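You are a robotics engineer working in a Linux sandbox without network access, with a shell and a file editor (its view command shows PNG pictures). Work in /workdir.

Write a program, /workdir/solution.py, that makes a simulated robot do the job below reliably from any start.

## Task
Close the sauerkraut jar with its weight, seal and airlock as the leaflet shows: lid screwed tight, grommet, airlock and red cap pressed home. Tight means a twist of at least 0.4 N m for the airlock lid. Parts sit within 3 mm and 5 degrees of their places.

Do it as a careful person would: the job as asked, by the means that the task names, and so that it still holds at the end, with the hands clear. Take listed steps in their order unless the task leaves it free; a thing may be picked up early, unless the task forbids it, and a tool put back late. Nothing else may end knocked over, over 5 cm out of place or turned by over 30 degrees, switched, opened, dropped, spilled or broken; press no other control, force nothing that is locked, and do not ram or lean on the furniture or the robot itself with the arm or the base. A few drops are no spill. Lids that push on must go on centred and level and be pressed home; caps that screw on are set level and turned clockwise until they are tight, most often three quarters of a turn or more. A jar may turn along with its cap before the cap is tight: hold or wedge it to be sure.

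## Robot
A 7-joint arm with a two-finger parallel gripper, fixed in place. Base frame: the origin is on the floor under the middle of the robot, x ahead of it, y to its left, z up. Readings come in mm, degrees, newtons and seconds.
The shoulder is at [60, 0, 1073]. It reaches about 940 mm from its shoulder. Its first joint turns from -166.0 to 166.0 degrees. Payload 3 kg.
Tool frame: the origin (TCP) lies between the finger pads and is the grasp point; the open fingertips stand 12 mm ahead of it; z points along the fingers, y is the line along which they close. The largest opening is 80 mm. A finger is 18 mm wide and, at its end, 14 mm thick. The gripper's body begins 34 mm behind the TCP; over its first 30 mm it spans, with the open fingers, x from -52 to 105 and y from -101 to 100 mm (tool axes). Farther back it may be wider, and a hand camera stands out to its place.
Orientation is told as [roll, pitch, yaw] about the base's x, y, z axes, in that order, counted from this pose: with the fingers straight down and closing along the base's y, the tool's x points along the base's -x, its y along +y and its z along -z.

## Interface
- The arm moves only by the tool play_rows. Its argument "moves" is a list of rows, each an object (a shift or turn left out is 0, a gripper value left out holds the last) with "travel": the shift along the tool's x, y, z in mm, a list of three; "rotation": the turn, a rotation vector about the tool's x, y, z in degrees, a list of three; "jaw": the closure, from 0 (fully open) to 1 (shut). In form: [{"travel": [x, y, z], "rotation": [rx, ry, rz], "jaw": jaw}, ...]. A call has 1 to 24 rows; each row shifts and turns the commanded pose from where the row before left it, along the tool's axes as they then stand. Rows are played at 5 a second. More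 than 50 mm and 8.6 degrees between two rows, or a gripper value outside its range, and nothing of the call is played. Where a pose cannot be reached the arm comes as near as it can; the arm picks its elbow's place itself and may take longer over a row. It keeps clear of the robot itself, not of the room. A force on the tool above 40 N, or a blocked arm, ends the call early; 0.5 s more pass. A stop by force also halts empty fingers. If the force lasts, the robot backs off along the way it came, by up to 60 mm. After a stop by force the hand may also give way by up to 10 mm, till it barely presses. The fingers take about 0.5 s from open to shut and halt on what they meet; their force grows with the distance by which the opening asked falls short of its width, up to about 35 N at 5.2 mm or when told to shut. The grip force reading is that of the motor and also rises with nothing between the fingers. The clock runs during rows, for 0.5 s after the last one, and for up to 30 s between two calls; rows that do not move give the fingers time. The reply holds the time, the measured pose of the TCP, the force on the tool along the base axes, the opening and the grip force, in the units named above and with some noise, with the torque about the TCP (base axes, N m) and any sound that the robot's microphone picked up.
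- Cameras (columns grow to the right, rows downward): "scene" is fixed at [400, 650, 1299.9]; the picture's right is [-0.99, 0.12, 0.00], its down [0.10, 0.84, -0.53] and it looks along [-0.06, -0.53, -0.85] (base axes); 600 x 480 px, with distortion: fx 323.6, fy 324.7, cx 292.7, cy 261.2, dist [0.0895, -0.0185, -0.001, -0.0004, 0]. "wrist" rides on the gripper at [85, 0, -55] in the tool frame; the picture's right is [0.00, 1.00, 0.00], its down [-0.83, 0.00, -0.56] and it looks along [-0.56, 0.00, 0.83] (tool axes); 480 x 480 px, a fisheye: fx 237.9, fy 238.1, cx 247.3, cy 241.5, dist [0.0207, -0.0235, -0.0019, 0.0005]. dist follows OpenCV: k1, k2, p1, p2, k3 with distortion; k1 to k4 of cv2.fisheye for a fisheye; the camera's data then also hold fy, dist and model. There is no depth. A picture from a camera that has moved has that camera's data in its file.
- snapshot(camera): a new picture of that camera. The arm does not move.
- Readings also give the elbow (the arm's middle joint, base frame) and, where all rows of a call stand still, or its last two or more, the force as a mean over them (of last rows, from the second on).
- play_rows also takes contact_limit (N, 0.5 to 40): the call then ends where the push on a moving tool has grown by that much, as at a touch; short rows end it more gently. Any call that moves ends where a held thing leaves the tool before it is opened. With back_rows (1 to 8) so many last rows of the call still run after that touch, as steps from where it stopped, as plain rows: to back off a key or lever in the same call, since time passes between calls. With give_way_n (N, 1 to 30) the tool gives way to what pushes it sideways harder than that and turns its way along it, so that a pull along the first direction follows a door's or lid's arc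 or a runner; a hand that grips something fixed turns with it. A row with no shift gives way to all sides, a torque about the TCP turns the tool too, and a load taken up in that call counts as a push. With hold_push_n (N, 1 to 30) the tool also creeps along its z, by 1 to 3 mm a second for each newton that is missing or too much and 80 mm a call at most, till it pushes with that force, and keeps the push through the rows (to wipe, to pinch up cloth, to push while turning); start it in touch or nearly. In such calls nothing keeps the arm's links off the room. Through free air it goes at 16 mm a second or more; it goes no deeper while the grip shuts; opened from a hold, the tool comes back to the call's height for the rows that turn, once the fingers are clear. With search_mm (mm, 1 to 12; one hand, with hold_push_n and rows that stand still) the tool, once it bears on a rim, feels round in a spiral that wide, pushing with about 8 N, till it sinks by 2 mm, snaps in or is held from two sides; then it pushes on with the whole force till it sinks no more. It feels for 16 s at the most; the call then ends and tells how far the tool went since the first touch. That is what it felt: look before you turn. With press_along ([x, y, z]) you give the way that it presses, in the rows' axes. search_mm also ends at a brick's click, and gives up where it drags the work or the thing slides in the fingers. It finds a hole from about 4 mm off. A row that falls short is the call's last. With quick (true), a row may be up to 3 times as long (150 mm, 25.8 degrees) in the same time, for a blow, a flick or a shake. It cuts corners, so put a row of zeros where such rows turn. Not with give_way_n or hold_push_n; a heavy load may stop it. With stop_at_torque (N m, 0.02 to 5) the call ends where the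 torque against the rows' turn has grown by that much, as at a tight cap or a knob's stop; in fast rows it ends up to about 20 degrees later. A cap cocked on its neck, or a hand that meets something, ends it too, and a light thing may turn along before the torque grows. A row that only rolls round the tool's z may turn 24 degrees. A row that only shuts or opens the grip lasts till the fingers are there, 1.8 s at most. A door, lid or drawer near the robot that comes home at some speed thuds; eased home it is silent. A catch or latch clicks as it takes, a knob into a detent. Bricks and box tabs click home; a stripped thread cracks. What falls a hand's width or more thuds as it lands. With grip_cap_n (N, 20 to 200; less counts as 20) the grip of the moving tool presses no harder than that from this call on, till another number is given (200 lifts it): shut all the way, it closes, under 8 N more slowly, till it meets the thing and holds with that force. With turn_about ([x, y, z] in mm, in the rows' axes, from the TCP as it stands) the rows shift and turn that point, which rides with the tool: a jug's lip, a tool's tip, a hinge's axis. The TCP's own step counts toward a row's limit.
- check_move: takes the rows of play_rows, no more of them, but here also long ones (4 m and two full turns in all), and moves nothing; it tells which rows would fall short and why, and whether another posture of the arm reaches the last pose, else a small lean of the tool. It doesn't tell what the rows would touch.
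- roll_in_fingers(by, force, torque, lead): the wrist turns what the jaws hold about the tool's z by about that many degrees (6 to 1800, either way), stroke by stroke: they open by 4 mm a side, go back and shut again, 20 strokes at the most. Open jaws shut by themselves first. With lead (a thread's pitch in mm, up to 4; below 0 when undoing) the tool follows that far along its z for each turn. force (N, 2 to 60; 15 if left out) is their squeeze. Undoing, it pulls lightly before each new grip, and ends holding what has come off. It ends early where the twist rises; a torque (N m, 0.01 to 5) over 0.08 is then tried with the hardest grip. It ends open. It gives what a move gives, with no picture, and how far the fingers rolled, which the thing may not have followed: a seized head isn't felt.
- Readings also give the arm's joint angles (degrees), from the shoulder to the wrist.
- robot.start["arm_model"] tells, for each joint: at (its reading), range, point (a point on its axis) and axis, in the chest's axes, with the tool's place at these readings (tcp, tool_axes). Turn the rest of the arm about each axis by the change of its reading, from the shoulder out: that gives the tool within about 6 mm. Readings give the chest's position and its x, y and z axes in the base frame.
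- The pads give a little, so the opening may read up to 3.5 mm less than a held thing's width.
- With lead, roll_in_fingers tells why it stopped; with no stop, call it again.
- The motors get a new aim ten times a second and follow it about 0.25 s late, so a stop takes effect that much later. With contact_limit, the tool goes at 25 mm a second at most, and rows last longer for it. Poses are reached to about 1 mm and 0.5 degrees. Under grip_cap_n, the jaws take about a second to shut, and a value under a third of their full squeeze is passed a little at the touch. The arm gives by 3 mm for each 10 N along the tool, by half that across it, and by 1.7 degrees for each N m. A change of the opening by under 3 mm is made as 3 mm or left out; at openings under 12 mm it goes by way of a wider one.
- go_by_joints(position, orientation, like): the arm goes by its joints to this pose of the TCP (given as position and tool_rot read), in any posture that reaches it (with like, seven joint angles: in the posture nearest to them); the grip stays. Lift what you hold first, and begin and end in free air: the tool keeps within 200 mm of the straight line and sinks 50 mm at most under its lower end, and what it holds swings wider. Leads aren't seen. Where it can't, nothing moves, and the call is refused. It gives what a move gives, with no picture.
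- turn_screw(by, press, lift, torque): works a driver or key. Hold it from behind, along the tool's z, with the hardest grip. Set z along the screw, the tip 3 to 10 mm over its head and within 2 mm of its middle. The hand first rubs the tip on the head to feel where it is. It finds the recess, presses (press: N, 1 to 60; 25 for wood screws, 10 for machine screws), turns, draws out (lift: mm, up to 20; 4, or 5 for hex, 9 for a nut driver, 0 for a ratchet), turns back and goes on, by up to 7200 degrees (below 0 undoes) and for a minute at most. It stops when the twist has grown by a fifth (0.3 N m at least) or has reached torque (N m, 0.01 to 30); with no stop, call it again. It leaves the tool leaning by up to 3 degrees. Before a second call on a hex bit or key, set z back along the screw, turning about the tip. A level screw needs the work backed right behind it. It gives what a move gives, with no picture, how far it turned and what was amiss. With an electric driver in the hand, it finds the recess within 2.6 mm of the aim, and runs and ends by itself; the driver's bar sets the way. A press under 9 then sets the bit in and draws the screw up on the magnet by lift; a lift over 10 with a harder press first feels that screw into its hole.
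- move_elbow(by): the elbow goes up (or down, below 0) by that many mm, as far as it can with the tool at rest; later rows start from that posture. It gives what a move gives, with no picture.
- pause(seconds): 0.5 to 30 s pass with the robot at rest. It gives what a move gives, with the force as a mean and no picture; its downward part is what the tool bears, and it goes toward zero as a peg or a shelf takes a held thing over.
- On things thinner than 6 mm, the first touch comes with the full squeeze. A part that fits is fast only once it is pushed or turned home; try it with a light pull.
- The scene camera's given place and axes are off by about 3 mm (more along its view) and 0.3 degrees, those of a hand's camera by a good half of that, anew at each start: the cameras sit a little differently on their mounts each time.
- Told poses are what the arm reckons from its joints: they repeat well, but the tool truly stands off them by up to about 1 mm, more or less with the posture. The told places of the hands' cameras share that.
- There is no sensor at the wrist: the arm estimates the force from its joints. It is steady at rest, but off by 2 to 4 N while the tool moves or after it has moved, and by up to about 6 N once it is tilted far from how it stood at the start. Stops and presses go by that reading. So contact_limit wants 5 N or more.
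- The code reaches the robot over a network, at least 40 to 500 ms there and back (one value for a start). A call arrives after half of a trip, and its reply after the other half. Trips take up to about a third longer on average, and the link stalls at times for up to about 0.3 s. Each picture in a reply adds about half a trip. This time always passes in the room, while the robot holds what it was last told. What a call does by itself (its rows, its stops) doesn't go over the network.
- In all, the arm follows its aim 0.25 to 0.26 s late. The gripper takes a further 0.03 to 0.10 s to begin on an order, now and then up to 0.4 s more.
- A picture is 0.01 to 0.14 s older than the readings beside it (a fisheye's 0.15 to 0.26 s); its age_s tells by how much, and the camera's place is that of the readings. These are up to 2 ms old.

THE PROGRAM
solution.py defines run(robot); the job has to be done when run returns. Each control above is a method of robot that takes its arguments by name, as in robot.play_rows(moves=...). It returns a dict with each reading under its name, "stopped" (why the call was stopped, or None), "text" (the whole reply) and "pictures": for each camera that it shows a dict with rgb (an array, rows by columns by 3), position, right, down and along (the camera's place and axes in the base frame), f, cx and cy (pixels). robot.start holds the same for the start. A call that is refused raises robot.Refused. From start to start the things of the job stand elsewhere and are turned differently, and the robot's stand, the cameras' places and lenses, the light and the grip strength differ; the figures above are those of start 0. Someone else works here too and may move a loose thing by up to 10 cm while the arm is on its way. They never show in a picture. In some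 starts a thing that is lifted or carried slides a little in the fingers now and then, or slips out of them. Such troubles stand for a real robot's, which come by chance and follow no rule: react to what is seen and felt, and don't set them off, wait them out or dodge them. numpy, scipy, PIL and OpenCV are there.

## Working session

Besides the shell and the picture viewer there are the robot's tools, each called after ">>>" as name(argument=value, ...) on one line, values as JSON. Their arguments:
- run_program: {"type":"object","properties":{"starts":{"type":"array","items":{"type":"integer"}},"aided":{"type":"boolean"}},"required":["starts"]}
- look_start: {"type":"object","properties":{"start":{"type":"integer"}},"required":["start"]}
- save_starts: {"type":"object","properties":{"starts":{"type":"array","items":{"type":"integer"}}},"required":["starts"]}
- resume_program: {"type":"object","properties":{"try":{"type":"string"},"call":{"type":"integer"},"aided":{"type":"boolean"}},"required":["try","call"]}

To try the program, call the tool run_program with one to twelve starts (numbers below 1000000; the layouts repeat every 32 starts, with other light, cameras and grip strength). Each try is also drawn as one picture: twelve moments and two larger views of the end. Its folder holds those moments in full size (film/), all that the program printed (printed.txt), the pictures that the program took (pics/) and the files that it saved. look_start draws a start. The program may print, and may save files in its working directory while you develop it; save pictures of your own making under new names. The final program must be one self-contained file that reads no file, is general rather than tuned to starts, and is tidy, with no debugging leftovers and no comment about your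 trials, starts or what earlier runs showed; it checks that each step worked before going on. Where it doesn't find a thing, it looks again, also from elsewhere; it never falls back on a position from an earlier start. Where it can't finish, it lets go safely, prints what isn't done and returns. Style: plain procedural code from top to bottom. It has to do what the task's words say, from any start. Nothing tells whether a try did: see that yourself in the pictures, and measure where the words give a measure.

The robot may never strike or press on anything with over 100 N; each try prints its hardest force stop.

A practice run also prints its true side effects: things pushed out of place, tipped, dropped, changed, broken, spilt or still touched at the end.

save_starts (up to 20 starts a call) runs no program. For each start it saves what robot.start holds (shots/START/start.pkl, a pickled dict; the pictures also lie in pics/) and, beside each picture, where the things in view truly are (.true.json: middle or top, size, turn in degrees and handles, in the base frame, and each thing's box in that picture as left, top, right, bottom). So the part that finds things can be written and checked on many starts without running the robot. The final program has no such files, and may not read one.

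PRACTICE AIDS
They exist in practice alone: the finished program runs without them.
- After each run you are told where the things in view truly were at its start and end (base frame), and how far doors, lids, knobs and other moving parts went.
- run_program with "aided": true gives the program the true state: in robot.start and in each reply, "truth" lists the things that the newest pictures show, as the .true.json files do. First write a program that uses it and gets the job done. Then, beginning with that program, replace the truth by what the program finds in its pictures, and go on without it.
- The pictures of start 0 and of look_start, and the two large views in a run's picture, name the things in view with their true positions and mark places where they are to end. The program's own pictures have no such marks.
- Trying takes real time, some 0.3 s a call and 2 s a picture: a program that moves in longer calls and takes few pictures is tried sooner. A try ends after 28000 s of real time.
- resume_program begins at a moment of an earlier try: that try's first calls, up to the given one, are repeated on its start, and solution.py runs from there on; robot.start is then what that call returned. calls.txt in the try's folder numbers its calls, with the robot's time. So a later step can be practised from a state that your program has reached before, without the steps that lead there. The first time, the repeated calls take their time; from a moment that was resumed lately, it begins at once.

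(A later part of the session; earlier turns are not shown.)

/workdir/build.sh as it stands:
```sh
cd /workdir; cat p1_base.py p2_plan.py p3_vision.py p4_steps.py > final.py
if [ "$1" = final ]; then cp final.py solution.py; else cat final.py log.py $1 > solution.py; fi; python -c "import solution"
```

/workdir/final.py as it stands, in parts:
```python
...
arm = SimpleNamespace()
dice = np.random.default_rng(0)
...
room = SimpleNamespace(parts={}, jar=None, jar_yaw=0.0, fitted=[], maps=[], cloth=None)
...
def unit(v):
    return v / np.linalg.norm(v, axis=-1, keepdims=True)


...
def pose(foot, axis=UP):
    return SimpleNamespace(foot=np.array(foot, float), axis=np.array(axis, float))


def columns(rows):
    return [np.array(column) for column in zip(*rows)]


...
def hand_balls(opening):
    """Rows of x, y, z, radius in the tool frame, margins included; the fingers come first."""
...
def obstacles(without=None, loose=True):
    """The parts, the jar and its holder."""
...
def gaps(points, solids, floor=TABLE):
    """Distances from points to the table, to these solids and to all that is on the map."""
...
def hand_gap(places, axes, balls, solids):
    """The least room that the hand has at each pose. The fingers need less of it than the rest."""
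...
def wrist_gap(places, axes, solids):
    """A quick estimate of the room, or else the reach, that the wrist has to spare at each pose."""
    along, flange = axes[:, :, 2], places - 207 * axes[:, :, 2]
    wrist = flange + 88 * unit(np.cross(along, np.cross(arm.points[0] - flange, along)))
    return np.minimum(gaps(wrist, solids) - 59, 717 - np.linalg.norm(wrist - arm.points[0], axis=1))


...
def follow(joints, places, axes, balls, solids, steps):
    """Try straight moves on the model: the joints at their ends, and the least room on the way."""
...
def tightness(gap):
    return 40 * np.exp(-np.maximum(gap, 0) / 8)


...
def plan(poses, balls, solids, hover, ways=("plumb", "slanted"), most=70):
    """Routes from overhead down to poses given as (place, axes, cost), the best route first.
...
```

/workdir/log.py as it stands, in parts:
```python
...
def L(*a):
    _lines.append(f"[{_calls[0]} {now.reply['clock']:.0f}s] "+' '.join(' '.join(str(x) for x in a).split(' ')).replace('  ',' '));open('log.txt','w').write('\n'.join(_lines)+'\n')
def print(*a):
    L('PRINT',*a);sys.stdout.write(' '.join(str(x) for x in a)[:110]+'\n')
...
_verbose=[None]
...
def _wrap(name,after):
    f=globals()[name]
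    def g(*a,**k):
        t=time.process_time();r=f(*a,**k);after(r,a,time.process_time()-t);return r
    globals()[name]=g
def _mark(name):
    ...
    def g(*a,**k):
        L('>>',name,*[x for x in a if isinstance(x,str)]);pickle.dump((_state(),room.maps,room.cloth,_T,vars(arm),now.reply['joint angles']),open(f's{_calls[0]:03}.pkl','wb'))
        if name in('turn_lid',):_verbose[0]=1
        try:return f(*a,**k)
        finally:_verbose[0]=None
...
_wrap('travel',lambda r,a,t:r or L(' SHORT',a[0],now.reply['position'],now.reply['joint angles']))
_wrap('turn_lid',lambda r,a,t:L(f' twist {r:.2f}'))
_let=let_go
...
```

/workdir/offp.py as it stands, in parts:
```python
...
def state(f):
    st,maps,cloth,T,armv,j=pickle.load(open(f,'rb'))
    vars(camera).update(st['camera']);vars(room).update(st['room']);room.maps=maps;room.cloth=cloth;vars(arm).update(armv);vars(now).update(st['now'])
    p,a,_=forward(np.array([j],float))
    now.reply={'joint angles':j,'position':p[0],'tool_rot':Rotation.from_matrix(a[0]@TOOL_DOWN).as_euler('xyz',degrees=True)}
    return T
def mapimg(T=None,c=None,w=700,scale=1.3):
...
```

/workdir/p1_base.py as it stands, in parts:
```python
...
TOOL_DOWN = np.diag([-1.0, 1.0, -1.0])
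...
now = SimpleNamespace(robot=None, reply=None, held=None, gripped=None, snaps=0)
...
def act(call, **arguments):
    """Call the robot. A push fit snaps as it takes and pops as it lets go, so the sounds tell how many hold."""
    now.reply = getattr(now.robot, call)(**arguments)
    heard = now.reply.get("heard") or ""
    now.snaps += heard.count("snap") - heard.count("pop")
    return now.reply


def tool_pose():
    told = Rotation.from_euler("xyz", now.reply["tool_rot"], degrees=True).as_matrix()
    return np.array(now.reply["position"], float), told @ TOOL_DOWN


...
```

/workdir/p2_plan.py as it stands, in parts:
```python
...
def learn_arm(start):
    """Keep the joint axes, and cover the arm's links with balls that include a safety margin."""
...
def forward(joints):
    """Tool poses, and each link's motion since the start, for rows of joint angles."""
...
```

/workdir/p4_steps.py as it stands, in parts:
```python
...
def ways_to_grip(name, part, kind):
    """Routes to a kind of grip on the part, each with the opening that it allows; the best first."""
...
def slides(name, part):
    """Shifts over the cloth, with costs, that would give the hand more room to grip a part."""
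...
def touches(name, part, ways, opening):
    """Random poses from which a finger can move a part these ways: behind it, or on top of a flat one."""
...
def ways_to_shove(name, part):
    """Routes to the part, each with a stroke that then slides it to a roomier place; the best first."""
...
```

```bash
cd /workdir && mv ex6.py tmp/ex6_old.py; sed -n '446,472p' runs/087_start113032/calls.txt | awk '{printf "%s:%s:%s  ", $1,$2,$4} NR%6==0{print ""}'
cat > ex10.py <<'EOF'


np.set_printoptions(precision=1,suppress=True,linewidth=200)
def run(robot):
    now.robot,now.reply=robot,robot.start; learn_arm(robot.start)
    r=robot.start
    print(r['clock'],r['position'],r['tool_rot'],r['joint angles'])
EOF
cat p1_base.py p2_plan.py p3_vision.py ex10.py > solution.py
```

```text
446:712.0:play_rows  447:713.1:pause  448:713.2:snapshot  449:714.2:play_rows  450:720.0:play_rows  451:720.9:play_rows  
452:722.0:pause  453:722.2:snapshot  454:723.2:play_rows  455:724.1:play_rows  456:727.7:play_rows  457:729.8:play_rows  
458:730.9:pause  459:731.1:snapshot  460:732.5:play_rows  461:734.3:play_rows  462:740.1:play_rows  463:742.2:play_rows  
464:743.3:pause  465:743.5:snapshot  466:745.2:play_rows  467:747.1:play_rows  468:750.2:play_rows  469:752.6:play_rows  
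470:753.7:play_rows  471:754.9:pause  472:755.1:snapshot  
```

>>> resume_program(try="087_start113032", call=465)

```text
start 113032: the program ran to its end; ended at 744 s after 0 calls; force stops 0; side effects: none; picture: runs/089_start113032/film.png
truly, at the start (base frame, mm): glass pickling weight middle [486.0, 68.0, 758.0], turned -17.0 degrees; jar seal middle [708.0, 213.0, 746.0], turned 110.0 degrees; airlock float middle [586.0, 205.0, 765.0], turned 25.0 degrees; airlock lid middle [599.0, -197.0, 758.0], turned 94.0 degrees; rubber grommet middle [861.0, -145.0, 749.0], turned 27.0 degrees; airlock body middle [814.0, 63.0, 757.0], turned 119.0 degrees; airlock cap middle [374.0, 155.0, 746.0], turned -128.0 degrees; sauerkraut jar middle [595.0, 0.0, 832.0], turned -90.0 degrees
truly, at the end (base frame, mm): airlock lid middle [595.0, 0.0, 921.0], turned -77.0 degrees; airlock cap middle [374.0, 155.0, 746.0], turned -128.0 degrees
743.5 [430.3, 154.2, 841.9] [0.1, -30.0, 179.8] [26.5, 14.9, -7.3, 135.5, 13.2, 59.0, -170.6]
```

>>> resume_program(try="087_start113032", call=467)

```text
start 113032: the program ran to its end; ended at 747 s after 0 calls; force stops 0; side effects: none; picture: runs/090_start113032/film.png
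truly, at the start (base frame, mm): glass pickling weight middle [486.0, 68.0, 758.0], turned -17.0 degrees; jar seal middle [708.0, 213.0, 746.0], turned 110.0 degrees; airlock float middle [586.0, 205.0, 765.0], turned 25.0 degrees; airlock lid middle [599.0, -197.0, 758.0], turned 94.0 degrees; rubber grommet middle [861.0, -145.0, 749.0], turned 27.0 degrees; airlock body middle [814.0, 63.0, 757.0], turned 119.0 degrees; airlock cap middle [374.0, 155.0, 746.0], turned -128.0 degrees; sauerkraut jar middle [595.0, 0.0, 832.0], turned -90.0 degrees
truly, at the end (base frame, mm): glass pickling weight middle [595.0, -1.0, 884.0], turned 69.0 degrees; airlock lid middle [595.0, 0.0, 921.0], turned -77.0 degrees; rubber grommet middle [595.0, 0.0, 941.0], turned 32.0 degrees; airlock body middle [595.0, 0.0, 974.0], turned 83.0 degrees; airlock cap middle [374.0, 155.0, 746.0], turned -128.0 degrees; sauerkraut jar middle [595.0, 0.0, 832.0], turned -95.0 degrees
747.1 [429.3, 154.3, 1100.3] [0.1, -29.9, 179.8] [25.0, -8.7, -6.7, 122.0, 8.2, 95.1, -162.5]
```

>>> resume_program(try="087_start113032", call=468)

```text
start 113032: the program ran to its end; ended at 750 s after 0 calls; force stops 0; side effects: none; picture: runs/091_start113032/film.png
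truly, at the start (base frame, mm): glass pickling weight middle [486.0, 68.0, 758.0], turned -17.0 degrees; jar seal middle [708.0, 213.0, 746.0], turned 110.0 degrees; airlock float middle [586.0, 205.0, 765.0], turned 25.0 degrees; airlock lid middle [599.0, -197.0, 758.0], turned 94.0 degrees; rubber grommet middle [861.0, -145.0, 749.0], turned 27.0 degrees; airlock body middle [814.0, 63.0, 757.0], turned 119.0 degrees; airlock cap middle [374.0, 155.0, 746.0], turned -128.0 degrees; sauerkraut jar middle [595.0, 0.0, 832.0], turned -90.0 degrees
truly, at the end (base frame, mm): glass pickling weight middle [595.0, -1.0, 884.0], turned 69.0 degrees; airlock lid middle [595.0, 0.0, 921.0], turned -77.0 degrees; rubber grommet middle [595.0, 0.0, 941.0], turned 32.0 degrees; airlock body middle [595.0, 0.0, 974.0], turned 83.0 degrees; airlock cap middle [374.0, 155.0, 746.0], turned -128.0 degrees; sauerkraut jar middle [595.0, 0.0, 832.0], turned -95.0 degrees
750.2 [374.7, 155.6, 1099.6] [-0.1, 7.6, 179.9] [27.7, -41.4, 0.2, 153.8, -3.8, 60.9, -150.5]
```

>>> resume_program(try="087_start113032", call=469)

```text
start 113032: the program ran to its end; ended at 753 s after 0 calls; force stops 0; side effects: none; picture: runs/092_start113032/film.png
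truly, at the start (base frame, mm): glass pickling weight middle [486.0, 68.0, 758.0], turned -17.0 degrees; jar seal middle [708.0, 213.0, 746.0], turned 110.0 degrees; airlock float middle [586.0, 205.0, 765.0], turned 25.0 degrees; airlock lid middle [599.0, -197.0, 758.0], turned 94.0 degrees; rubber grommet middle [861.0, -145.0, 749.0], turned 27.0 degrees; airlock body middle [814.0, 63.0, 757.0], turned 119.0 degrees; airlock cap middle [374.0, 155.0, 746.0], turned -128.0 degrees; sauerkraut jar middle [595.0, 0.0, 832.0], turned -90.0 degrees
truly, at the end (base frame, mm): glass pickling weight middle [595.0, -1.0, 884.0], turned 69.0 degrees; airlock lid middle [595.0, 0.0, 921.0], turned -77.0 degrees; rubber grommet middle [595.0, 0.0, 941.0], turned 32.0 degrees; airlock body middle [595.0, 0.0, 974.0], turned 83.0 degrees; airlock cap middle [374.0, 155.0, 746.0], turned -128.0 degrees; sauerkraut jar middle [595.0, 0.0, 832.0], turned -95.0 degrees
752.6 [373.0, 154.6, 800.2] [0.3, 7.6, 179.9] [20.9, 9.6, -5.4, 162.3, -58.2, 1.7, -106.2]
```

```bash
cd /workdir && cat > ex10.py <<'EOF'


np.set_printoptions(precision=1,suppress=True,linewidth=200)
def run(robot):
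    now.robot,now.reply=robot,robot.start; learn_arm(robot.start)
    r=robot.start
    print(r['clock'],r['position'],r['tool_rot'],r['joint angles'])
    present=np.array(r['joint angles'])
    place,axes=tool_pose()
    def tryit(j):
        j=np.array(j,float)
        p,a,_=forward(j[None]); 
        path=forward(present+np.linspace(0,1,11)[:,None]*(j-present))[0]
        line=place+np.linspace(0,1,11)[:,None]*(p[0]-place)
        print('try',j,p[0],'lowest',path[:,2].min().round(),'off',np.linalg.norm(path-line,axis=1).max().round())
        angles = Rotation.from_matrix(a[0] @ TOOL_DOWN).as_euler("xyz", degrees=True)
        try:
            act("go_by_joints", position=p[0].tolist(), orientation=angles.tolist(), like=j.tolist())
        except robot.Refused as e:
            print('  refused',str(e)[:300]); return False
        print('  ok',now.reply['position'],now.reply['joint angles'],now.reply['stopped'],now.reply['opening']); return True
    for j in ([20,-15,0,125,0,70,0],[20,-15,0,125,0,70,-150],[20,-40,0,125,0,90,-150],[95,-30,-73,137,-160,-30,10]):
        if tryit(j): break
EOF
cat p1_base.py p2_plan.py p3_vision.py ex10.py > solution.py
```

```text
(no output)
```

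>>> resume_program(try="087_start113032", call=479)

```text
start 113032: the program ran to its end; ended at 768 s after 4 calls; force stops 0; side effects: none; picture: runs/093_start113032/film.png
truly, at the start (base frame, mm): glass pickling weight middle [486.0, 68.0, 758.0], turned -17.0 degrees; jar seal middle [708.0, 213.0, 746.0], turned 110.0 degrees; airlock float middle [586.0, 205.0, 765.0], turned 25.0 degrees; airlock lid middle [599.0, -197.0, 758.0], turned 94.0 degrees; rubber grommet middle [861.0, -145.0, 749.0], turned 27.0 degrees; airlock body middle [814.0, 63.0, 757.0], turned 119.0 degrees; airlock cap middle [374.0, 155.0, 746.0], turned -128.0 degrees; sauerkraut jar middle [595.0, 0.0, 832.0], turned -90.0 degrees
truly, at the end (base frame, mm): airlock cap middle [399.0, 389.0, 757.0], turned 110.0 degrees; sauerkraut jar middle [595.0, 0.0, 832.0], turned -95.0 degrees
765.5 [373.9, 155.0, 918.3] [-0.2, 7.7, 179.8] [95.0, 12.4, -72.8, 137.3, -163.3, -32.9, 10.0]
try [ 20. -15.   0. 125.   0.  70.   0.] [ 506.4  162.5 1138.7] lowest 918.0 off 188.0
  refused it found no way there; nothing moved
try [  20.  -15.    0.  125.    0.   70. -150.] [ 506.5  162.5 1138.7] lowest 918.0 off 188.0
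  refused it found no way there; nothing moved
try [  20.  -40.    0.  125.    0.   90. -150.] [ 380.7  116.7 1285.2] lowest 918.0 off 251.0
  refused it found no way there; nothing moved
try [  95.  -30.  -73.  137. -160.  -30.   10.] [ 380.1  235.6 1050.7] lowest 918.0 off 15.0
  ok [375.9, 207.3, 973.3] [94.1, -7.9, -71.7, 137.1, -162.4, -31.3, 10.9] the held thing left the tool; the commanded pose is now the measured one 0.0
```

```bash
cd /workdir && cat runs/087_start105038/printed.txt; echo; cat runs/087_start109038/printed.txt; grep -h " plan " runs/0[2-6]*/log.txt | python -c "
import sys,re,numpy as np
J=[]
for l in sys.stdin:
    m=re.search(r'joints (True|False) \[(.*)\]',l)
    if m: J.append([float(x) for x in m.group(2).split()])
J=np.array(J);print(len(J));print(np.histogram(J[:,5],[-40,-10,0,10,15,20,25,30,40,60,200]))"; sh build.sh
```

```text
weight: seen 1.2 mm from its place
seal: seen 0.3 mm from its place
Trouble with the lid: there is no clear way
Trouble with the lid: there is no clear way
Trouble with the lid: there is no clear way
Trouble with the lid: there is no clear way
Trouble with the lid: there is no clear way
Trouble with the lid: there is no clear way
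Not done: lid, grommet, body, float, cap

weight: seen 0.5 mm from its place
seal: seen 0.2 mm from its place
Trouble with the lid: there is no clear way
Trouble with the lid: there is no clear way
Trouble with the lid: there is no clear way
lid: tight at 0.84 N m
lid: seen 1.3 mm from its place
grommet: seen 1.2 mm from its place
body: seen 0.1 mm from its place
float: seen 1.2 mm from its place
cap: seen 1.2 mm from its place
The jar is closed
5975
(array([   7,    7,   33,   35,   33,   92,  189,  782, 2418, 2379]), array([-40, -10,   0,  10,  15,  20,  25,  30,  40,  60, 200]))
```

View /workdir/runs/087_start105038/film.png

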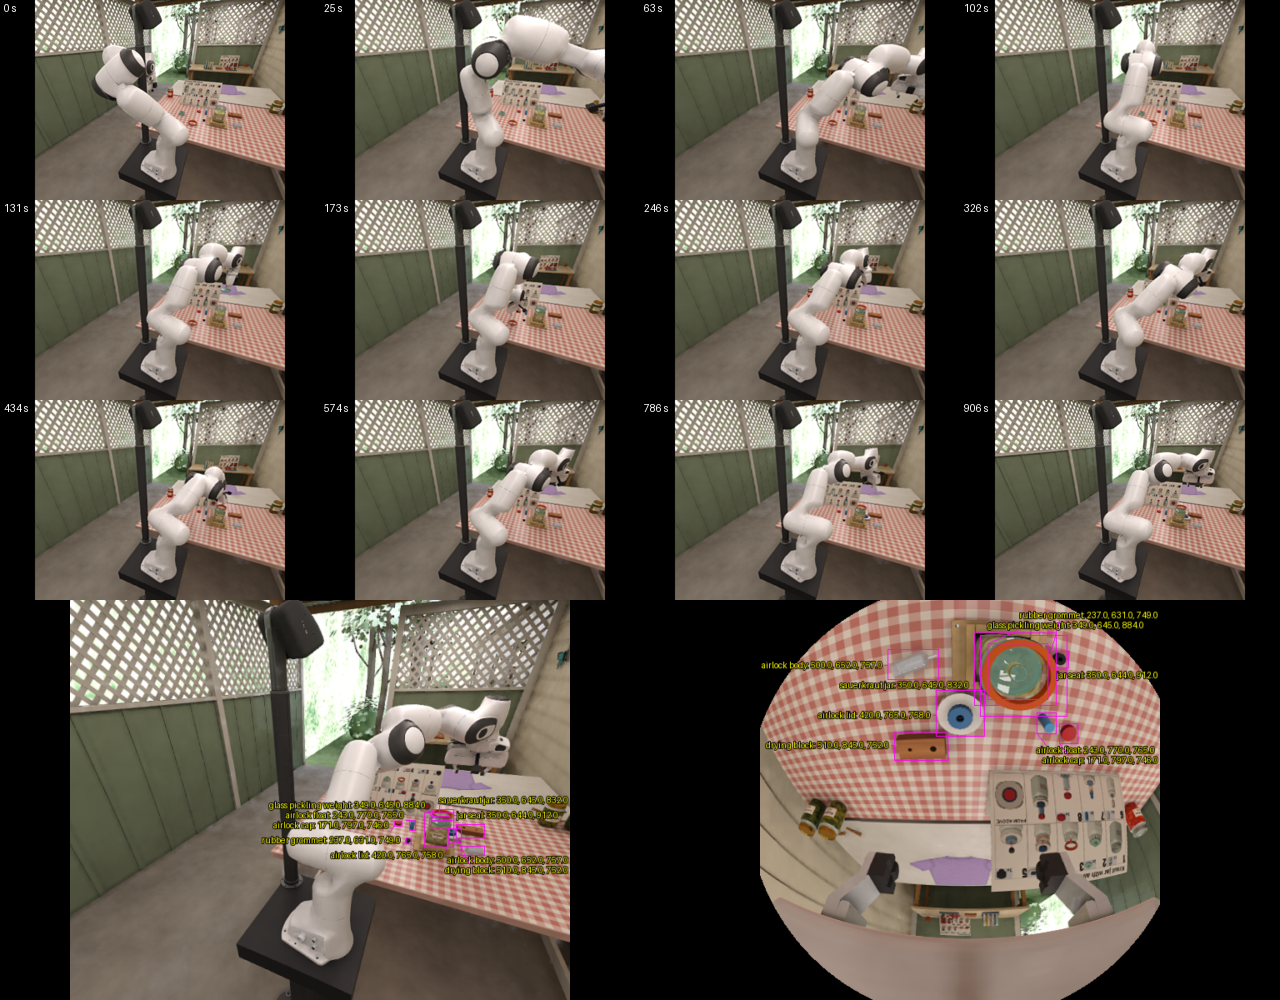

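>>> run_program(starts=[105038,109038])

```text
start 105038: the program ran to its end; ended at 1036 s after 576 calls; force stops 0; side effects: none; picture: runs/094_start105038/film.png
truly, at the start (base frame, mm): glass pickling weight middle [8.0, 681.0, 758.0], turned -169.0 degrees; jar seal middle [143.0, 551.0, 746.0], turned -59.0 degrees; airlock float middle [243.0, 770.0, 765.0], turned -74.0 degrees; airlock lid middle [362.0, 796.0, 758.0], turned 176.0 degrees; rubber grommet middle [237.0, 631.0, 749.0], turned -41.0 degrees; airlock body middle [500.0, 652.0, 757.0], turned -166.0 degrees; airlock cap middle [171.0, 797.0, 746.0], turned -91.0 degrees
truly, at the end (base frame, mm): glass pickling weight middle [351.0, 645.0, 884.0], turned 158.0 degrees; airlock lid middle [350.0, 645.0, 921.0], turned -84.0 degrees; rubber grommet middle [350.0, 645.0, 941.0], turned -41.0 degrees; airlock body middle [350.0, 645.0, 974.0], turned 150.0 degrees; airlock cap middle [350.0, 645.0, 1013.0], turned -105.0 degrees; sauerkraut jar middle [350.0, 645.0, 832.0], turned -3.0 degrees
weight: seen 1.4 mm from its place
seal: seen 0.3 mm from its place
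lid: tight at 0.98 N m
lid: seen 0.3 mm from its place
grommet: seen 0.4 mm from its place
body: seen 1.3 mm from its place
float: seen 0.7 mm from its place
cap: seen 0.3 mm from its place
The jar is closed

start 109038: the program ran to its end; ended at 1137 s after 583 calls; force stops 0; side effects: none; picture: runs/094_start109038/film.png
truly, at the start (base frame, mm): glass pickling weight middle [8.0, 681.0, 758.0], turned -169.0 degrees; jar seal middle [143.0, 551.0, 746.0], turned -59.0 degrees; airlock float middle [243.0, 770.0, 765.0], turned -74.0 degrees; airlock lid middle [362.0, 796.0, 758.0], turned 176.0 degrees; rubber grommet middle [237.0, 631.0, 749.0], turned -41.0 degrees; airlock body middle [500.0, 652.0, 757.0], turned -166.0 degrees; airlock cap middle [171.0, 797.0, 746.0], turned -91.0 degrees
truly, at the end (base frame, mm): airlock lid middle [350.0, 645.0, 921.0], turned 11.0 degrees; airlock body middle [350.0, 645.0, 974.0], turned 148.0 degrees; airlock cap middle [350.0, 645.0, 1013.0], turned -106.0 degrees; sauerkraut jar middle [350.0, 645.0, 832.0], turned -5.0 degrees
weight: seen 0.9 mm from its place
seal: seen 0.4 mm from its place
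lid: tight at 0.83 N m
lid: seen 0.8 mm from its place
grommet: seen 1.0 mm from its place
body: seen 0.9 mm from its place
float: seen 0.9 mm from its place
cap: seen 0.6 mm from its place
The jar is closed
```

```bash
cd /workdir && for r in 094_start105038 094_start109038; do echo == $r; awk '/>> assemble lid/{f=1} />> put_on lid/{f=0} f' runs/$r/log.txt | cut -c1-190; done; cat offp.py
```

```text
== 094_start105038
[142 238s] >> assemble lid
[144 240s]  plan 1.5s n=89 cost 30 gap 22 slant 15 joints False [ 64. 58. 16. 57. -28. 58. 55.]
[150 252s]  plan 1.0s n=101 cost 42 gap 28 slant 15 joints False [ 49. 66. 35. 47. -21. 64. -50.]
[154 259s]  found v26 lid 0.77 [361. 796. 757.] 
[156 266s]  plan 1.7s n=0
[156 266s]  plan 2.1s n=0
[156 266s]  plan 3.0s n=0
[156 266s]  plan 2.5s n=0
[156 266s] >> shove lid
[156 266s]  plan 6.0s n=14 cost 187 gap 0 slant 13 joints True [ 57.  76.  25.  43. -21.  53. -202.]
[156 266s]  plan 5.9s n=62 cost 100 gap 11 slant 12 joints False [ 65. 78. 21. 39. -26. 54. 15.]
[167 316s]  plan 1.2s n=84 cost 26 gap 17 slant 15 joints False [ 58.  67.  21.  49. -26.  52. -162.]
[173 325s]  plan 1.3s n=84 cost 46 gap 51 slant 30 joints False [ 43. 51. 21. 68. 13. 51. -72.]
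[177 333s]  found v28 lid 0.73 [380. 801. 758.] 
[179 339s]  plan 1.3s n=0
[179 339s]  plan 1.7s n=0
[179 339s]  plan 2.5s n=0
[179 339s]  plan 2.5s n=0
[179 339s] >> shove lid
[179 339s]  plan 5.5s n=0
[179 339s]  plan 5.2s n=16 cost 185 gap 7 slant 14 joints True [ 72.  80.  -0.  33.  -0.  53. -178.]
[184 376s]  . [347.7 822.9 790.7] F [ 2.4 -2.5 -1.4] Tz -0.02 79.7 None  STOP row 4: the force on the tool changed by as much as was aske
[185 379s]  . [299.7 810.7 790. ] F [ 5.6 -3.4 5.5] Tz 0.28 80.0 None {'hold_push_n': 6} 
[186 381s]  SHORT [299.7 810.7 835. ] [299.9, 809.8, 829.0] [75.8, 65.7, 1.4, 57.9, -49.0, 39.6, -97.5]
[189 385s]  plan 0.9s n=73 cost 27 gap 25 slant 15 joints False [ 57.  50.  21.  74. -26.  46. -155.]
[195 394s]  plan 1.0s n=90 cost 42 gap 40 slant 30 joints True [ 75. 70. 13. 42. -46. 69. 96.]
[199 405s]  found v30 lid 0.85 [333. 789. 758.] 
[201 410s]  plan 2.3s n=2 cost 138 gap 3 slant 14 joints True [ 74.  78.  -3.  37.  -7.  54. -158.]
[201 410s]  plan 2.3s n=2 cost 138 gap 3 slant 14 joints True [74. 76. -3. 41. -7. 52. 20.]
[201 410s] >> pick lid
[206 429s]  fit pick lid v31 score 0.77 moved [-0.2 -0.2 -0.1] 0.0deg 
[208 434s]  shut 49.0 39.4
[210 435s]  fit see_held lid v32 score 0.74 moved [-0. -0.1 -0.3] 2.5deg 
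[211 437s] >> put_down lid
[213 441s]  plan 1.6s n=226 cost 49 gap 71 slant 15 joints False [ 63. 34. -19. 121. -11. 23. -92.]
[217 451s] >> let_go lid foot [ 144.9 -255.4  3.1] true 
[222 458s]  plan 1.2s n=216 cost 14 gap 159 slant 0 joints False [ 59.  24. -17. 120.  11.  38. -116.]
[228 466s]  plan 1.1s n=205 cost 24 gap 151 slant 0 joints False [ 64. 24. -22. 120. 14. 38. 32.]
[232 475s]  found v34 lid 0.77 [491. 387. 758.] 
[234 481s]  plan 1.4s n=231 cost 0 gap 63 slant 0 joints False [ 60. 36. -17. 119. 21. 28. 27.]
[234 481s] >> pick lid
[239 488s]  fit pick lid v35 score 0.74 moved [ 0.2 0.1 -0.1] 0.0deg 
[241 492s]  shut 49.3 39.1
[243 493s]  fit see_held lid v36 score 0.82 moved [ 0.4 -0. -0.2] 2.5deg 
== 094_start109038
[140 257s] >> assemble lid
[142 260s]  plan 1.1s n=91 cost 30 gap 22 slant 15 joints False [ 66. 58. 13. 56. -25. 58. 53.]
[148 272s]  plan 1.0s n=82 cost 41 gap 29 slant 15 joints False [ 51. 66. 30. 45. -16. 64. -51.]
[152 280s]  found v26 lid 0.79 [363. 797. 758.] 
[154 287s]  plan 1.5s n=0
[154 287s]  plan 1.8s n=0
[154 287s]  plan 2.6s n=0
[154 287s]  plan 2.7s n=0
[154 287s] >> shove lid
[154 287s]  plan 4.7s n=5 cost 192 gap 0 slant 13 joints True [ 58.  78.  25.  40. -21.  54. -203.]
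[154 287s]  plan 5.3s n=58 cost 130 gap 15 slant 6 joints True [ 64.  80.  23.  33. -24.  63. -188.]
[165 336s]  plan 1.0s n=62 cost 31 gap 20 slant 15 joints True [ 69.  67.  -1.  47.  -2.  51. -170.]
[171 350s]  plan 1.0s n=74 cost 46 gap 51 slant 30 joints False [ 58. 50. -1. 65. 34. 55. -80.]
[175 358s]  found v28 lid 0.77 [378. 806. 758.] 
[177 366s]  plan 1.5s n=0
[177 366s]  plan 1.8s n=0
[177 366s]  plan 2.5s n=0
[177 366s]  plan 2.7s n=0
[177 366s] >> shove lid
[177 366s]  plan 4.9s n=4 cost 173 gap 8 slant 15 joints True [ 83.  81. -23.  40.  25.  48. -178.]
[177 366s]  plan 4.5s n=23 cost 168 gap 13 slant 15 joints False [ 80. 75. -14. 46. 16. 45. -1.]
[182 403s]  . [337.5 813.4 791.6] F [ 1.2 -0.7 1.5] Tz -0.06 80.0 None  STOP row 4: the force on the tool changed by as much as was aske
[183 409s]  . [228. 843.8 791.7] F [ 2.1 -0.2 4.7] Tz -0.05 80.0 None {'hold_push_n': 6} 
[184 410s]  . [223.3 845. 791.6] F [0.4 1.3 6. ] Tz -0.07 79.8 None {'hold_push_n': 6} 
[188 417s]  plan 1.0s n=124 cost 20 gap 47 slant 15 joints False [ 87. 64. -18. 54. 15. 49. 13.]
[194 428s]  plan 1.1s n=109 cost 34 gap 47 slant 15 joints True [ 79.  63.  -2.  54.  -4.  49. -160.]
[198 437s]  found v30 lid 0.82 [265. 839. 758.] 
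[200 444s]  plan 2.4s n=164 cost 69 gap 16 slant 31 joints True [ 82. 75. -9. 50. -14. 29. 43.]
[200 444s] >> pick lid
[205 457s]  fit pick lid v31 score 0.90 moved [ 0.5 1.8 -0.2] 0.0deg 
[207 462s]  shut 48.8 34.4
[209 464s]  fit see_held lid v32 score 0.86 moved [0.1 0.1 0.8] 1.2deg 
[210 466s] >> put_down lid
[212 470s]  plan 1.6s n=144 cost 44 gap 23 slant 30 joints False [ 65.  36. -18. 120. 109.  15. -113.]
[216 482s] >> let_go lid foot [ 142.7 -255.8  0.9] true 
[221 490s]  plan 1.0s n=218 cost 15 gap 151 slant 0 joints False [ 61. 24. -19. 120. 13. 38. -27.]
[227 501s]  plan 1.1s n=193 cost 24 gap 136 slant 0 joints False [ 54.  23. -12. 120.  8.  37. -173.]
[231 510s]  found v34 lid 0.79 [495. 392. 758.] 
[233 518s]  plan 1.6s n=219 cost 0 gap 63 slant 0 joints False [ 47.  35.  -5. 118.  6.  27. -157.]
[233 518s] >> pick lid
[238 526s]  fit pick lid v35 score 0.79 moved [-0.1 -0.1 -0.2] 0.0deg 
[240 531s]  shut 48.5 34.0
[242 532s]  fit see_held lid v36 score 0.83 moved [-0.5 -0.1 -0.6] 2.2deg 
# offline planning harness
import pickle,time,sys
exec(open('final.py').read())
np.set_printoptions(precision=1,suppress=True,linewidth=200)
def state(f):
    st,maps,cloth,T,armv,j=pickle.load(open(f,'rb'))
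    vars(camera).update(st['camera']);vars(room).update(st['room']);room.maps=maps;room.cloth=cloth;vars(arm).update(armv);vars(now).update(st['now'])
    p,a,_=forward(np.array([j],float))
    now.reply={'joint angles':j,'position':p[0],'tool_rot':Rotation.from_matrix(a[0]@TOOL_DOWN).as_euler('xyz',degrees=True)}
    return T
def mapimg(T=None,c=None,w=700,scale=1.3):
    c=room.jar[:2] if c is None else c
    n=int(w*scale);x,y=np.meshgrid(np.arange(n)/scale-w/2,np.arange(n)/scale-w/2)
    P=np.dstack([c[0]-y,c[1]-x,0*x+TABLE+5]);img=np.full((n,n,3),255,np.uint8)
    for h,col in((5,(200,200,200)),(20,(150,200,230)),(35,(120,120,120)),(100,(40,40,40))):
        P[...,2]=TABLE+h;img[gaps(P,obstacles(),floor=-np.inf)<0.5]=col
    for k,p in room.parts.items():
        for q,r in((p.foot,2),(middle(k,p),4)):cv2.circle(img,(int((c[1]-q[1]+w/2)*scale),int((c[0]-q[0]+w/2)*scale)),r,(0,0,255),-1)
        cv2.putText(img,k,(int((c[1]-q[1]+w/2)*scale)+8,int((c[0]-q[0]+w/2)*scale)),0,.5,(255,0,0))
    return img
```

```bash
cd /workdir && nproc && cat > t76.py <<'EOF'
exec(open('offp.py').read())
from multiprocessing import Pool
def job(a):
    shift,cost=a
    p=pose(part.foot+shift,part.axis)
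    out=[]
    for kind in (grips,rough_grips):
        r=ways_to_grip('lid',p,kind); out.append((len(r),round(r[0].cost) if r else -1,round(r[0].gap) if r else -1))
    return shift,cost,out
state('runs/094_start105038/s156.pkl')
part=room.parts['lid']
print(part.foot,part.axis,room.jar)
opts=slides('lid',part)
img=mapimg(c=part.foot[:2],w=600,scale=1.4)
with Pool() as P:
    for shift,cost,out in P.map(job,opts):
        print((part.foot+shift)[:2],round(cost),out)
        q=part.foot+shift
        cv2.circle(img,(int((part.foot[1]-q[1]+300)*1.4),int((part.foot[0]-q[0]+300)*1.4)),4,(0,160,0) if out[0][0] else (0,200,255) if out[1][0] else (0,0,0),-1)
cv2.imwrite('tmp/m.png',img)
EOF
time python t76.py
```

```text
2
[361.1 795.9 738.8] [0. 0. 1.] [349.8 644.5 740. ]
[386.1 795.9] 101 [(0, -1, -1), (0, -1, -1)]
[411.1 795.9] 130 [(0, -1, -1), (0, -1, -1)]
[385.2 802.4] 103 [(0, -1, -1), (0, -1, -1)]
[409.3 808.9] 139 [(0, -1, -1), (0, -1, -1)]
[382.7 808.4] 115 [(0, -1, -1), (0, -1, -1)]
[404.4 820.9] 159 [(0, -1, -1), (0, -1, -1)]
[378.7 813.6] 120 [(0, -1, -1), (0, -1, -1)]
[396.4 831.3] 149 [(0, -1, -1), (0, -1, -1)]
[373.6 817.6] 114 [(0, -1, -1), (0, -1, -1)]
[386.1 839.2] 150 [(0, -1, -1), (0, -1, -1)]
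[401.1 865.2] 193 [(0, -1, -1), (0, -1, -1)]
[367.5 820.1] 103 [(0, -1, -1), (0, -1, -1)]
[374.  844.2] 140 [(0, -1, -1), (0, -1, -1)]
[381.8 873.2] 190 [(0, -1, -1), (0, -1, -1)]
[361.1 820.9] 103 [(0, -1, -1), (0, -1, -1)]
[361.1 845.9] 135 [(0, -1, -1), (0, -1, -1)]
[361.1 875.9] 174 [(0, -1, -1), (0, -1, -1)]
[354.6 820.1] 97 [(0, -1, -1), (3, 138, 0)]
[348.1 844.2] 117 [(0, -1, -1), (0, -1, -1)]
[348.6 817.6] 88 [(0, -1, -1), (12, 115, 1)]
[336.1 839.2] 104 [(0, -1, -1), (0, -1, -1)]
[321.1 865.2] 123 [(0, -1, -1), (0, -1, -1)]
[343.4 813.6] 82 [(0, -1, -1), (8, 137, 3)]
[325.7 831.3] 81 [(0, -1, -1), (27, 104, 2)]
[304.5 852.5] 87 [(0, -1, -1), (8, 121, 1)]
[339.4 808.4] 79 [(0, -1, -1), (12, 113, 1)]
[317.8 820.9] 69 [(6, 95, 4), (41, 92, 8)]
[291.8 835.9] 76 [(1, 86, 5), (56, 97, 4)]
[257.1 855.9] 78 [(9, 72, 10), (267, 93, 6)]
[336.9 802.4] 78 [(6, 89, 0), (16, 105, 1)]
[312.8 808.9] 67 [(18, 67, 2), (116, 94, 5)]
[283.8 816.6] 47 [(26, 36, 9), (131, 66, 15)]
[245.1 827. ] 42 [(55, 26, 17), (197, 61, 18)]
[336.1 795.9] 79 [(0, -1, -1), (0, -1, -1)]
[311.1 795.9] 67 [(12, 71, 2), (116, 94, 2)]
[336.9 789.4] 91 [(0, -1, -1), (0, -1, -1)]
[312.8 783. ] 68 [(0, -1, -1), (72, 103, 5)]
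[339.4 783.4] 85 [(0, -1, -1), (0, -1, -1)]
[317.8 770.9] 75 [(0, -1, -1), (72, 96, 6)]
[343.4 778.2] 84 [(0, -1, -1), (0, -1, -1)]
[325.7 760.6] 84 [(0, -1, -1), (85, 101, 3)]
[348.6 774.3] 85 [(0, -1, -1), (0, -1, -1)]
[354.6 771.8] 86 [(0, -1, -1), (0, -1, -1)]
[361.1 770.9] 87 [(0, -1, -1), (0, -1, -1)]
[367.5 771.8] 88 [(0, -1, -1), (0, -1, -1)]
[373.6 774.3] 93 [(0, -1, -1), (0, -1, -1)]
[378.7 778.2] 99 [(0, -1, -1), (0, -1, -1)]
[382.7 783.4] 105 [(0, -1, -1), (0, -1, -1)]
[404.4 770.9] 109 [(0, -1, -1), (0, -1, -1)]
[385.2 789.4] 108 [(0, -1, -1), (0, -1, -1)]
[409.3 783. ] 119 [(0, -1, -1), (0, -1, -1)]
real	3m23.550s
user	6m1.498s
sys	0m7.603s
```

```bash
cd /workdir && python - <<'EOF'
s=open('log.py').read()
s=s.replace("if name in('turn_lid',):_verbose[0]=1","if name in('turn_lid','shove'):_verbose[0]=1")
s=s.replace("_wrap('turn_lid'","_wrap('ways_to_shove',lambda r,a,t:r and L(' stroke',r[0].shift,'drags',r[0].drags,r[0].opening,'at',r[0].place-a[1].foot,'y',r[0].axes[:,1]*10,'z',r[0].axes[:,2]*10,f'cost {r[0].cost:.0f}'))\n_wrap('turn_lid'")
open('log.py','w').write(s)
EOF
cat > t77.py <<'EOF'
exec(open('offp.py').read())
for f in ('runs/094_start105038/s156.pkl','runs/094_start109038/s154.pkl'):
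  state(f)
  part=room.parts['lid']
  for k in range(2):
    for r in ways_to_shove('lid',part)[:4]:
        tips=[r.place+12*r.axes[:,2]+s*(r.opening/2+7)*r.axes[:,1]-part.foot for s in (-1,1)]
        print(r.shift,r.drags,r.opening,'tips',*tips,'z',r.axes[:,2]*10,round(r.cost),round(r.gap))
    print()
EOF
time python t77.py
```

```text
[-24.1   6.5   0. ] True 0 tips [-19.  -11.8  41.5] [ -5.  -12.2  41.5] z [ 0.   1.7 -9.9] 160 4
[ -6.5 -24.1   0. ] True 80 tips [-37.2  10.   26.5] [-120.4   53.8   26.5] z [ 1.8  3.4 -9.2] 170 7
[ -6.5 -24.1   0. ] True 80 tips [-37.2  10.   26.5] [-120.4   53.8   26.5] z [ 1.8  3.4 -9.2] 174 7
[ -6.5 -24.1   0. ] True 80 tips [-118.7   56.8   26.1] [-37.2  10.   26.1] z [ 1.7  3.  -9.4] 182 6

[-35.4 -35.4   0. ] True 80 tips [-73.7  81.7  45.8] [-14.7   8.5  45.8] z [ 5.   4.  -7.7] 189 10
[-35.4 -35.4   0. ] True 80 tips [-73.7  81.7  45.8] [-14.7   8.5  45.8] z [ 5.   4.  -7.7] 194 10
[21.7 12.5  0. ] False 80 tips [-147.8   -9.    13.6] [-56.9 -32.9  13.6] z [ 0.4  1.7 -9.8] 201 1

[24.1 -6.5  0. ] False 80 tips [-60.4  16.2  14.8] [-147.4   51.9   14.8] z [ 1.3  3.1 -9.4] 153 12
[-12.5 -21.7   0. ] True 80 tips [-17.    0.   42.3] [-104.4   34.7   42.3] z [ 1.   2.4 -9.7] 156 11
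[24.1 -6.5  0. ] False 80 tips [-60.4  16.2  14.8] [-147.4   51.9   14.8] z [ 1.3  3.1 -9.4] 157 12
[-48.3  12.9   0. ] True 80 tips [-12.  -12.   43.2] [-89.8  40.8  43.2] z [ 2.   3.  -9.3] 161 2

[  6.5 -24.1   0. ] True 80 tips [-109.5   16.5   41.7] [-17.    0.   41.7] z [ 0.3  1.8 -9.8] 162 15
[-50.   0.   0.] True 80 tips [  0.  -17.   42.9] [-74.6  40.2  42.9] z [ 1.9  2.5 -9.5] 169 1
[-12.5  21.7   0. ] True 80 tips [-33.3 -19.2  26.7] [-100.3   46.7   26.7] z [ 2.9  2.9 -9.1] 174 5
[ -0. -25.   0.] True 80 tips [-16.4   4.4  42.7] [-104.9   36.    42.7] z [ 1.   2.8 -9.6] 177 6

real	0m51.063s
user	0m50.014s
sys	0m1.216s
```

```bash
cd /workdir && cat > t78.py <<'EOF'
exec(open('offp.py').read())
state('runs/094_start105038/s156.pkl')
name='lid';part=room.parts['lid']
solids, found, options = obstacles(name), [], slides(name, part)
def why(joints,balls,solids):
    places, axes, links = forward(joints[None])
    points = np.stack([links[link][0] @ centre + links[link][1] for link, centre, _ in arm.balls], axis=1)
    gap = (gaps(points, solids) - [radius for _, _, radius in arm.balls])[0]
    return f"ball{gap.argmin()} {gap.min():.0f} hand {hand_gap(places,axes,balls,solids)[0]:.0f} j4 {joints[3]:.0f}"
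for opening in (0,80):
    shifts, costs = columns([options[k] for k in dice.integers(len(options), size=12000)])
    base=costs.copy()
    places, axes, drags = touches(name, part, unit(shifts), opening)
    balls = hand_balls(opening)
    least = np.min([hand_gap(places + share * shifts, axes, balls, solids) for share in (0, 0.5, 1)], axis=0)
    wl = np.min([wrist_gap(places + share * shifts, axes, solids) for share in (0, 0.5, 1)], axis=0)
    costs += 25 * drags + opening / 8 + 60 * (1 + axes[:, 2, 2]) + tightness(least)
    free = np.flatnonzero(least > 0)
    print(opening,'free',len(free),'wrist ok',(wl[free]>0).sum(),'good dest',((wl>0)&(least>0)&(base<70)).sum(),((least>0)&(base<70)).sum())
    routes = plan([(places[k], axes[k], costs[k]) for k in free], balls, obstacles(), 45, most=200)
    for route in routes[:14]:
        k=free[route.choice]; j=route.joints
        out=[]
        for s in (0.25,0.5,0.75,1):
            j2,g=follow(j[None],(route.place+s*shifts[k])[None],route.axes[None],balls,solids,3);j=j2[0]
            out.append(f"{g[0]:.0f}")
        print(shifts[k][:2],drags[k],round(base[k]),round(route.cost),'wl',round(wl[k]),'z',route.axes[:,2]*10,out,why(j,balls,solids))
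EOF
time python t78.py
```

```text
0 free 4259 wrist ok 0 good dest 0 600
[-24.1   6.5] True 78 160 wl -2 z [ 0.   1.7 -9.9] ['3', '3', '3', '4'] ball10 4 hand 22 j4 36
[25.  0.] False 101 169 wl -7 z [ 0.5  1.5 -9.9] ['-1', '-100', '-100', '-100'] ball10 -10 hand 4 j4 28
[25.  0.] False 101 173 wl -7 z [ 0.5  1.5 -9.9] ['-1', '-100', '-100', '-100'] ball10 -10 hand 4 j4 28
[ 0. 25.] True 103 183 wl -21 z [ 0.6  1.7 -9.8] ['-100', '-100', '-100', '-100'] ball10 5 hand 19 j4 34
[ 0. 25.] True 103 186 wl -21 z [ 0.6  1.7 -9.8] ['-100', '-100', '-100', '-100'] ball10 4 hand 18 j4 34
[21.7 12.5] False 115 187 wl -20 z [  0.3  -0.2 -10. ] ['-100', '-100', '-100', '-100'] ball10 -2 hand 0 j4 34
[21.7 12.5] False 115 188 wl -20 z [  0.1  -0.1 -10. ] ['-100', '-100', '-100', '-100'] ball10 -3 hand 5 j4 34
[ 0. 25.] True 103 189 wl -21 z [ 0.6  1.7 -9.8] ['-100', '-100', '-100', '-100'] ball10 4 hand 18 j4 34
[25.  0.] False 101 197 wl -5 z [ 0.9  1.5 -9.8] ['0', '-2', '-100', '-100'] ball10 -8 hand 10 j4 27
[25.  0.] False 101 201 wl -5 z [ 0.9  1.5 -9.8] ['-3', '-100', '-100', '-100'] ball10 -11 hand 10 j4 26
[21.7 12.5] False 115 201 wl -20 z [  0.3  -0.2 -10. ] ['-100', '-100', '-100', '-100'] ball10 -3 hand -0 j4 34
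[25.  0.] False 101 204 wl -5 z [ 0.9  1.5 -9.8] ['-3', '-100', '-100', '-100'] ball10 -11 hand 10 j4 26
80 free 3177 wrist ok 11 good dest 0 382
[-43.3  25. ] True 69 132 wl -12 z [ 0.6  1.6 -9.8] ['-100', '-100', '-100', '-100'] ball10 46 hand 36 j4 31
[-43.3  25. ] True 69 136 wl -12 z [ 0.6  1.6 -9.8] ['-100', '-100', '-100', '-100'] ball10 46 hand 36 j4 31
[-43.3  25. ] True 69 146 wl -12 z [ 0.6  1.6 -9.8] ['-100', '-100', '-100', '-100'] ball10 46 hand 36 j4 23
[-17.7  17.7] True 82 148 wl -14 z [  0.2   0.6 -10. ] ['-100', '-100', '-100', '-100'] ball10 34 hand 15 j4 33
[-17.7  17.7] True 82 152 wl -14 z [  0.2   0.6 -10. ] ['-100', '-100', '-100', '-100'] ball10 34 hand 15 j4 33
[-56.6  56.6] True 87 157 wl -42 z [  0.2   0.7 -10. ] ['-100', '-100', '-100', '-100'] ball10 69 hand 18 j4 19
[-56.6  56.6] True 87 160 wl -42 z [  0.2   0.7 -10. ] ['-100', '-100', '-100', '-100'] ball10 69 hand 18 j4 19
[-17.7  17.7] True 82 166 wl -5 z [ 2.2  2.2 -9.5] ['7', '7', '-100', '-100'] ball10 39 hand 7 j4 27
[-17.7  17.7] True 82 167 wl -5 z [ 2.2  2.2 -9.5] ['7', '7', '-100', '-100'] ball10 35 hand 7 j4 27
[-25.   43.3] True 104 167 wl -31 z [ 0.4  1.2 -9.9] ['-100', '-100', '-100', '-100'] ball10 46 hand 20 j4 34
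[-56.6  56.6] True 87 169 wl -42 z [  0.2   0.7 -10. ] ['-100', '-100', '-100', '-100'] ball10 67 hand 18 j4 34
[ -6.5 -24.1] True 86 170 wl 10 z [ 1.8  3.4 -9.2] ['7', '6', '6', '5'] ball10 6 hand 5 j4 62
[-17.7  17.7] True 82 171 wl -5 z [ 2.2  2.2 -9.5] ['7', '7', '-100', '-100'] ball10 35 hand 7 j4 27
[ -6.5 -24.1] True 86 174 wl 10 z [ 1.8  3.4 -9.2] ['7', '6', '5', '5'] ball10 5 hand 5 j4 62
real	0m12.874s
user	0m12.768s
sys	0m0.296s
```

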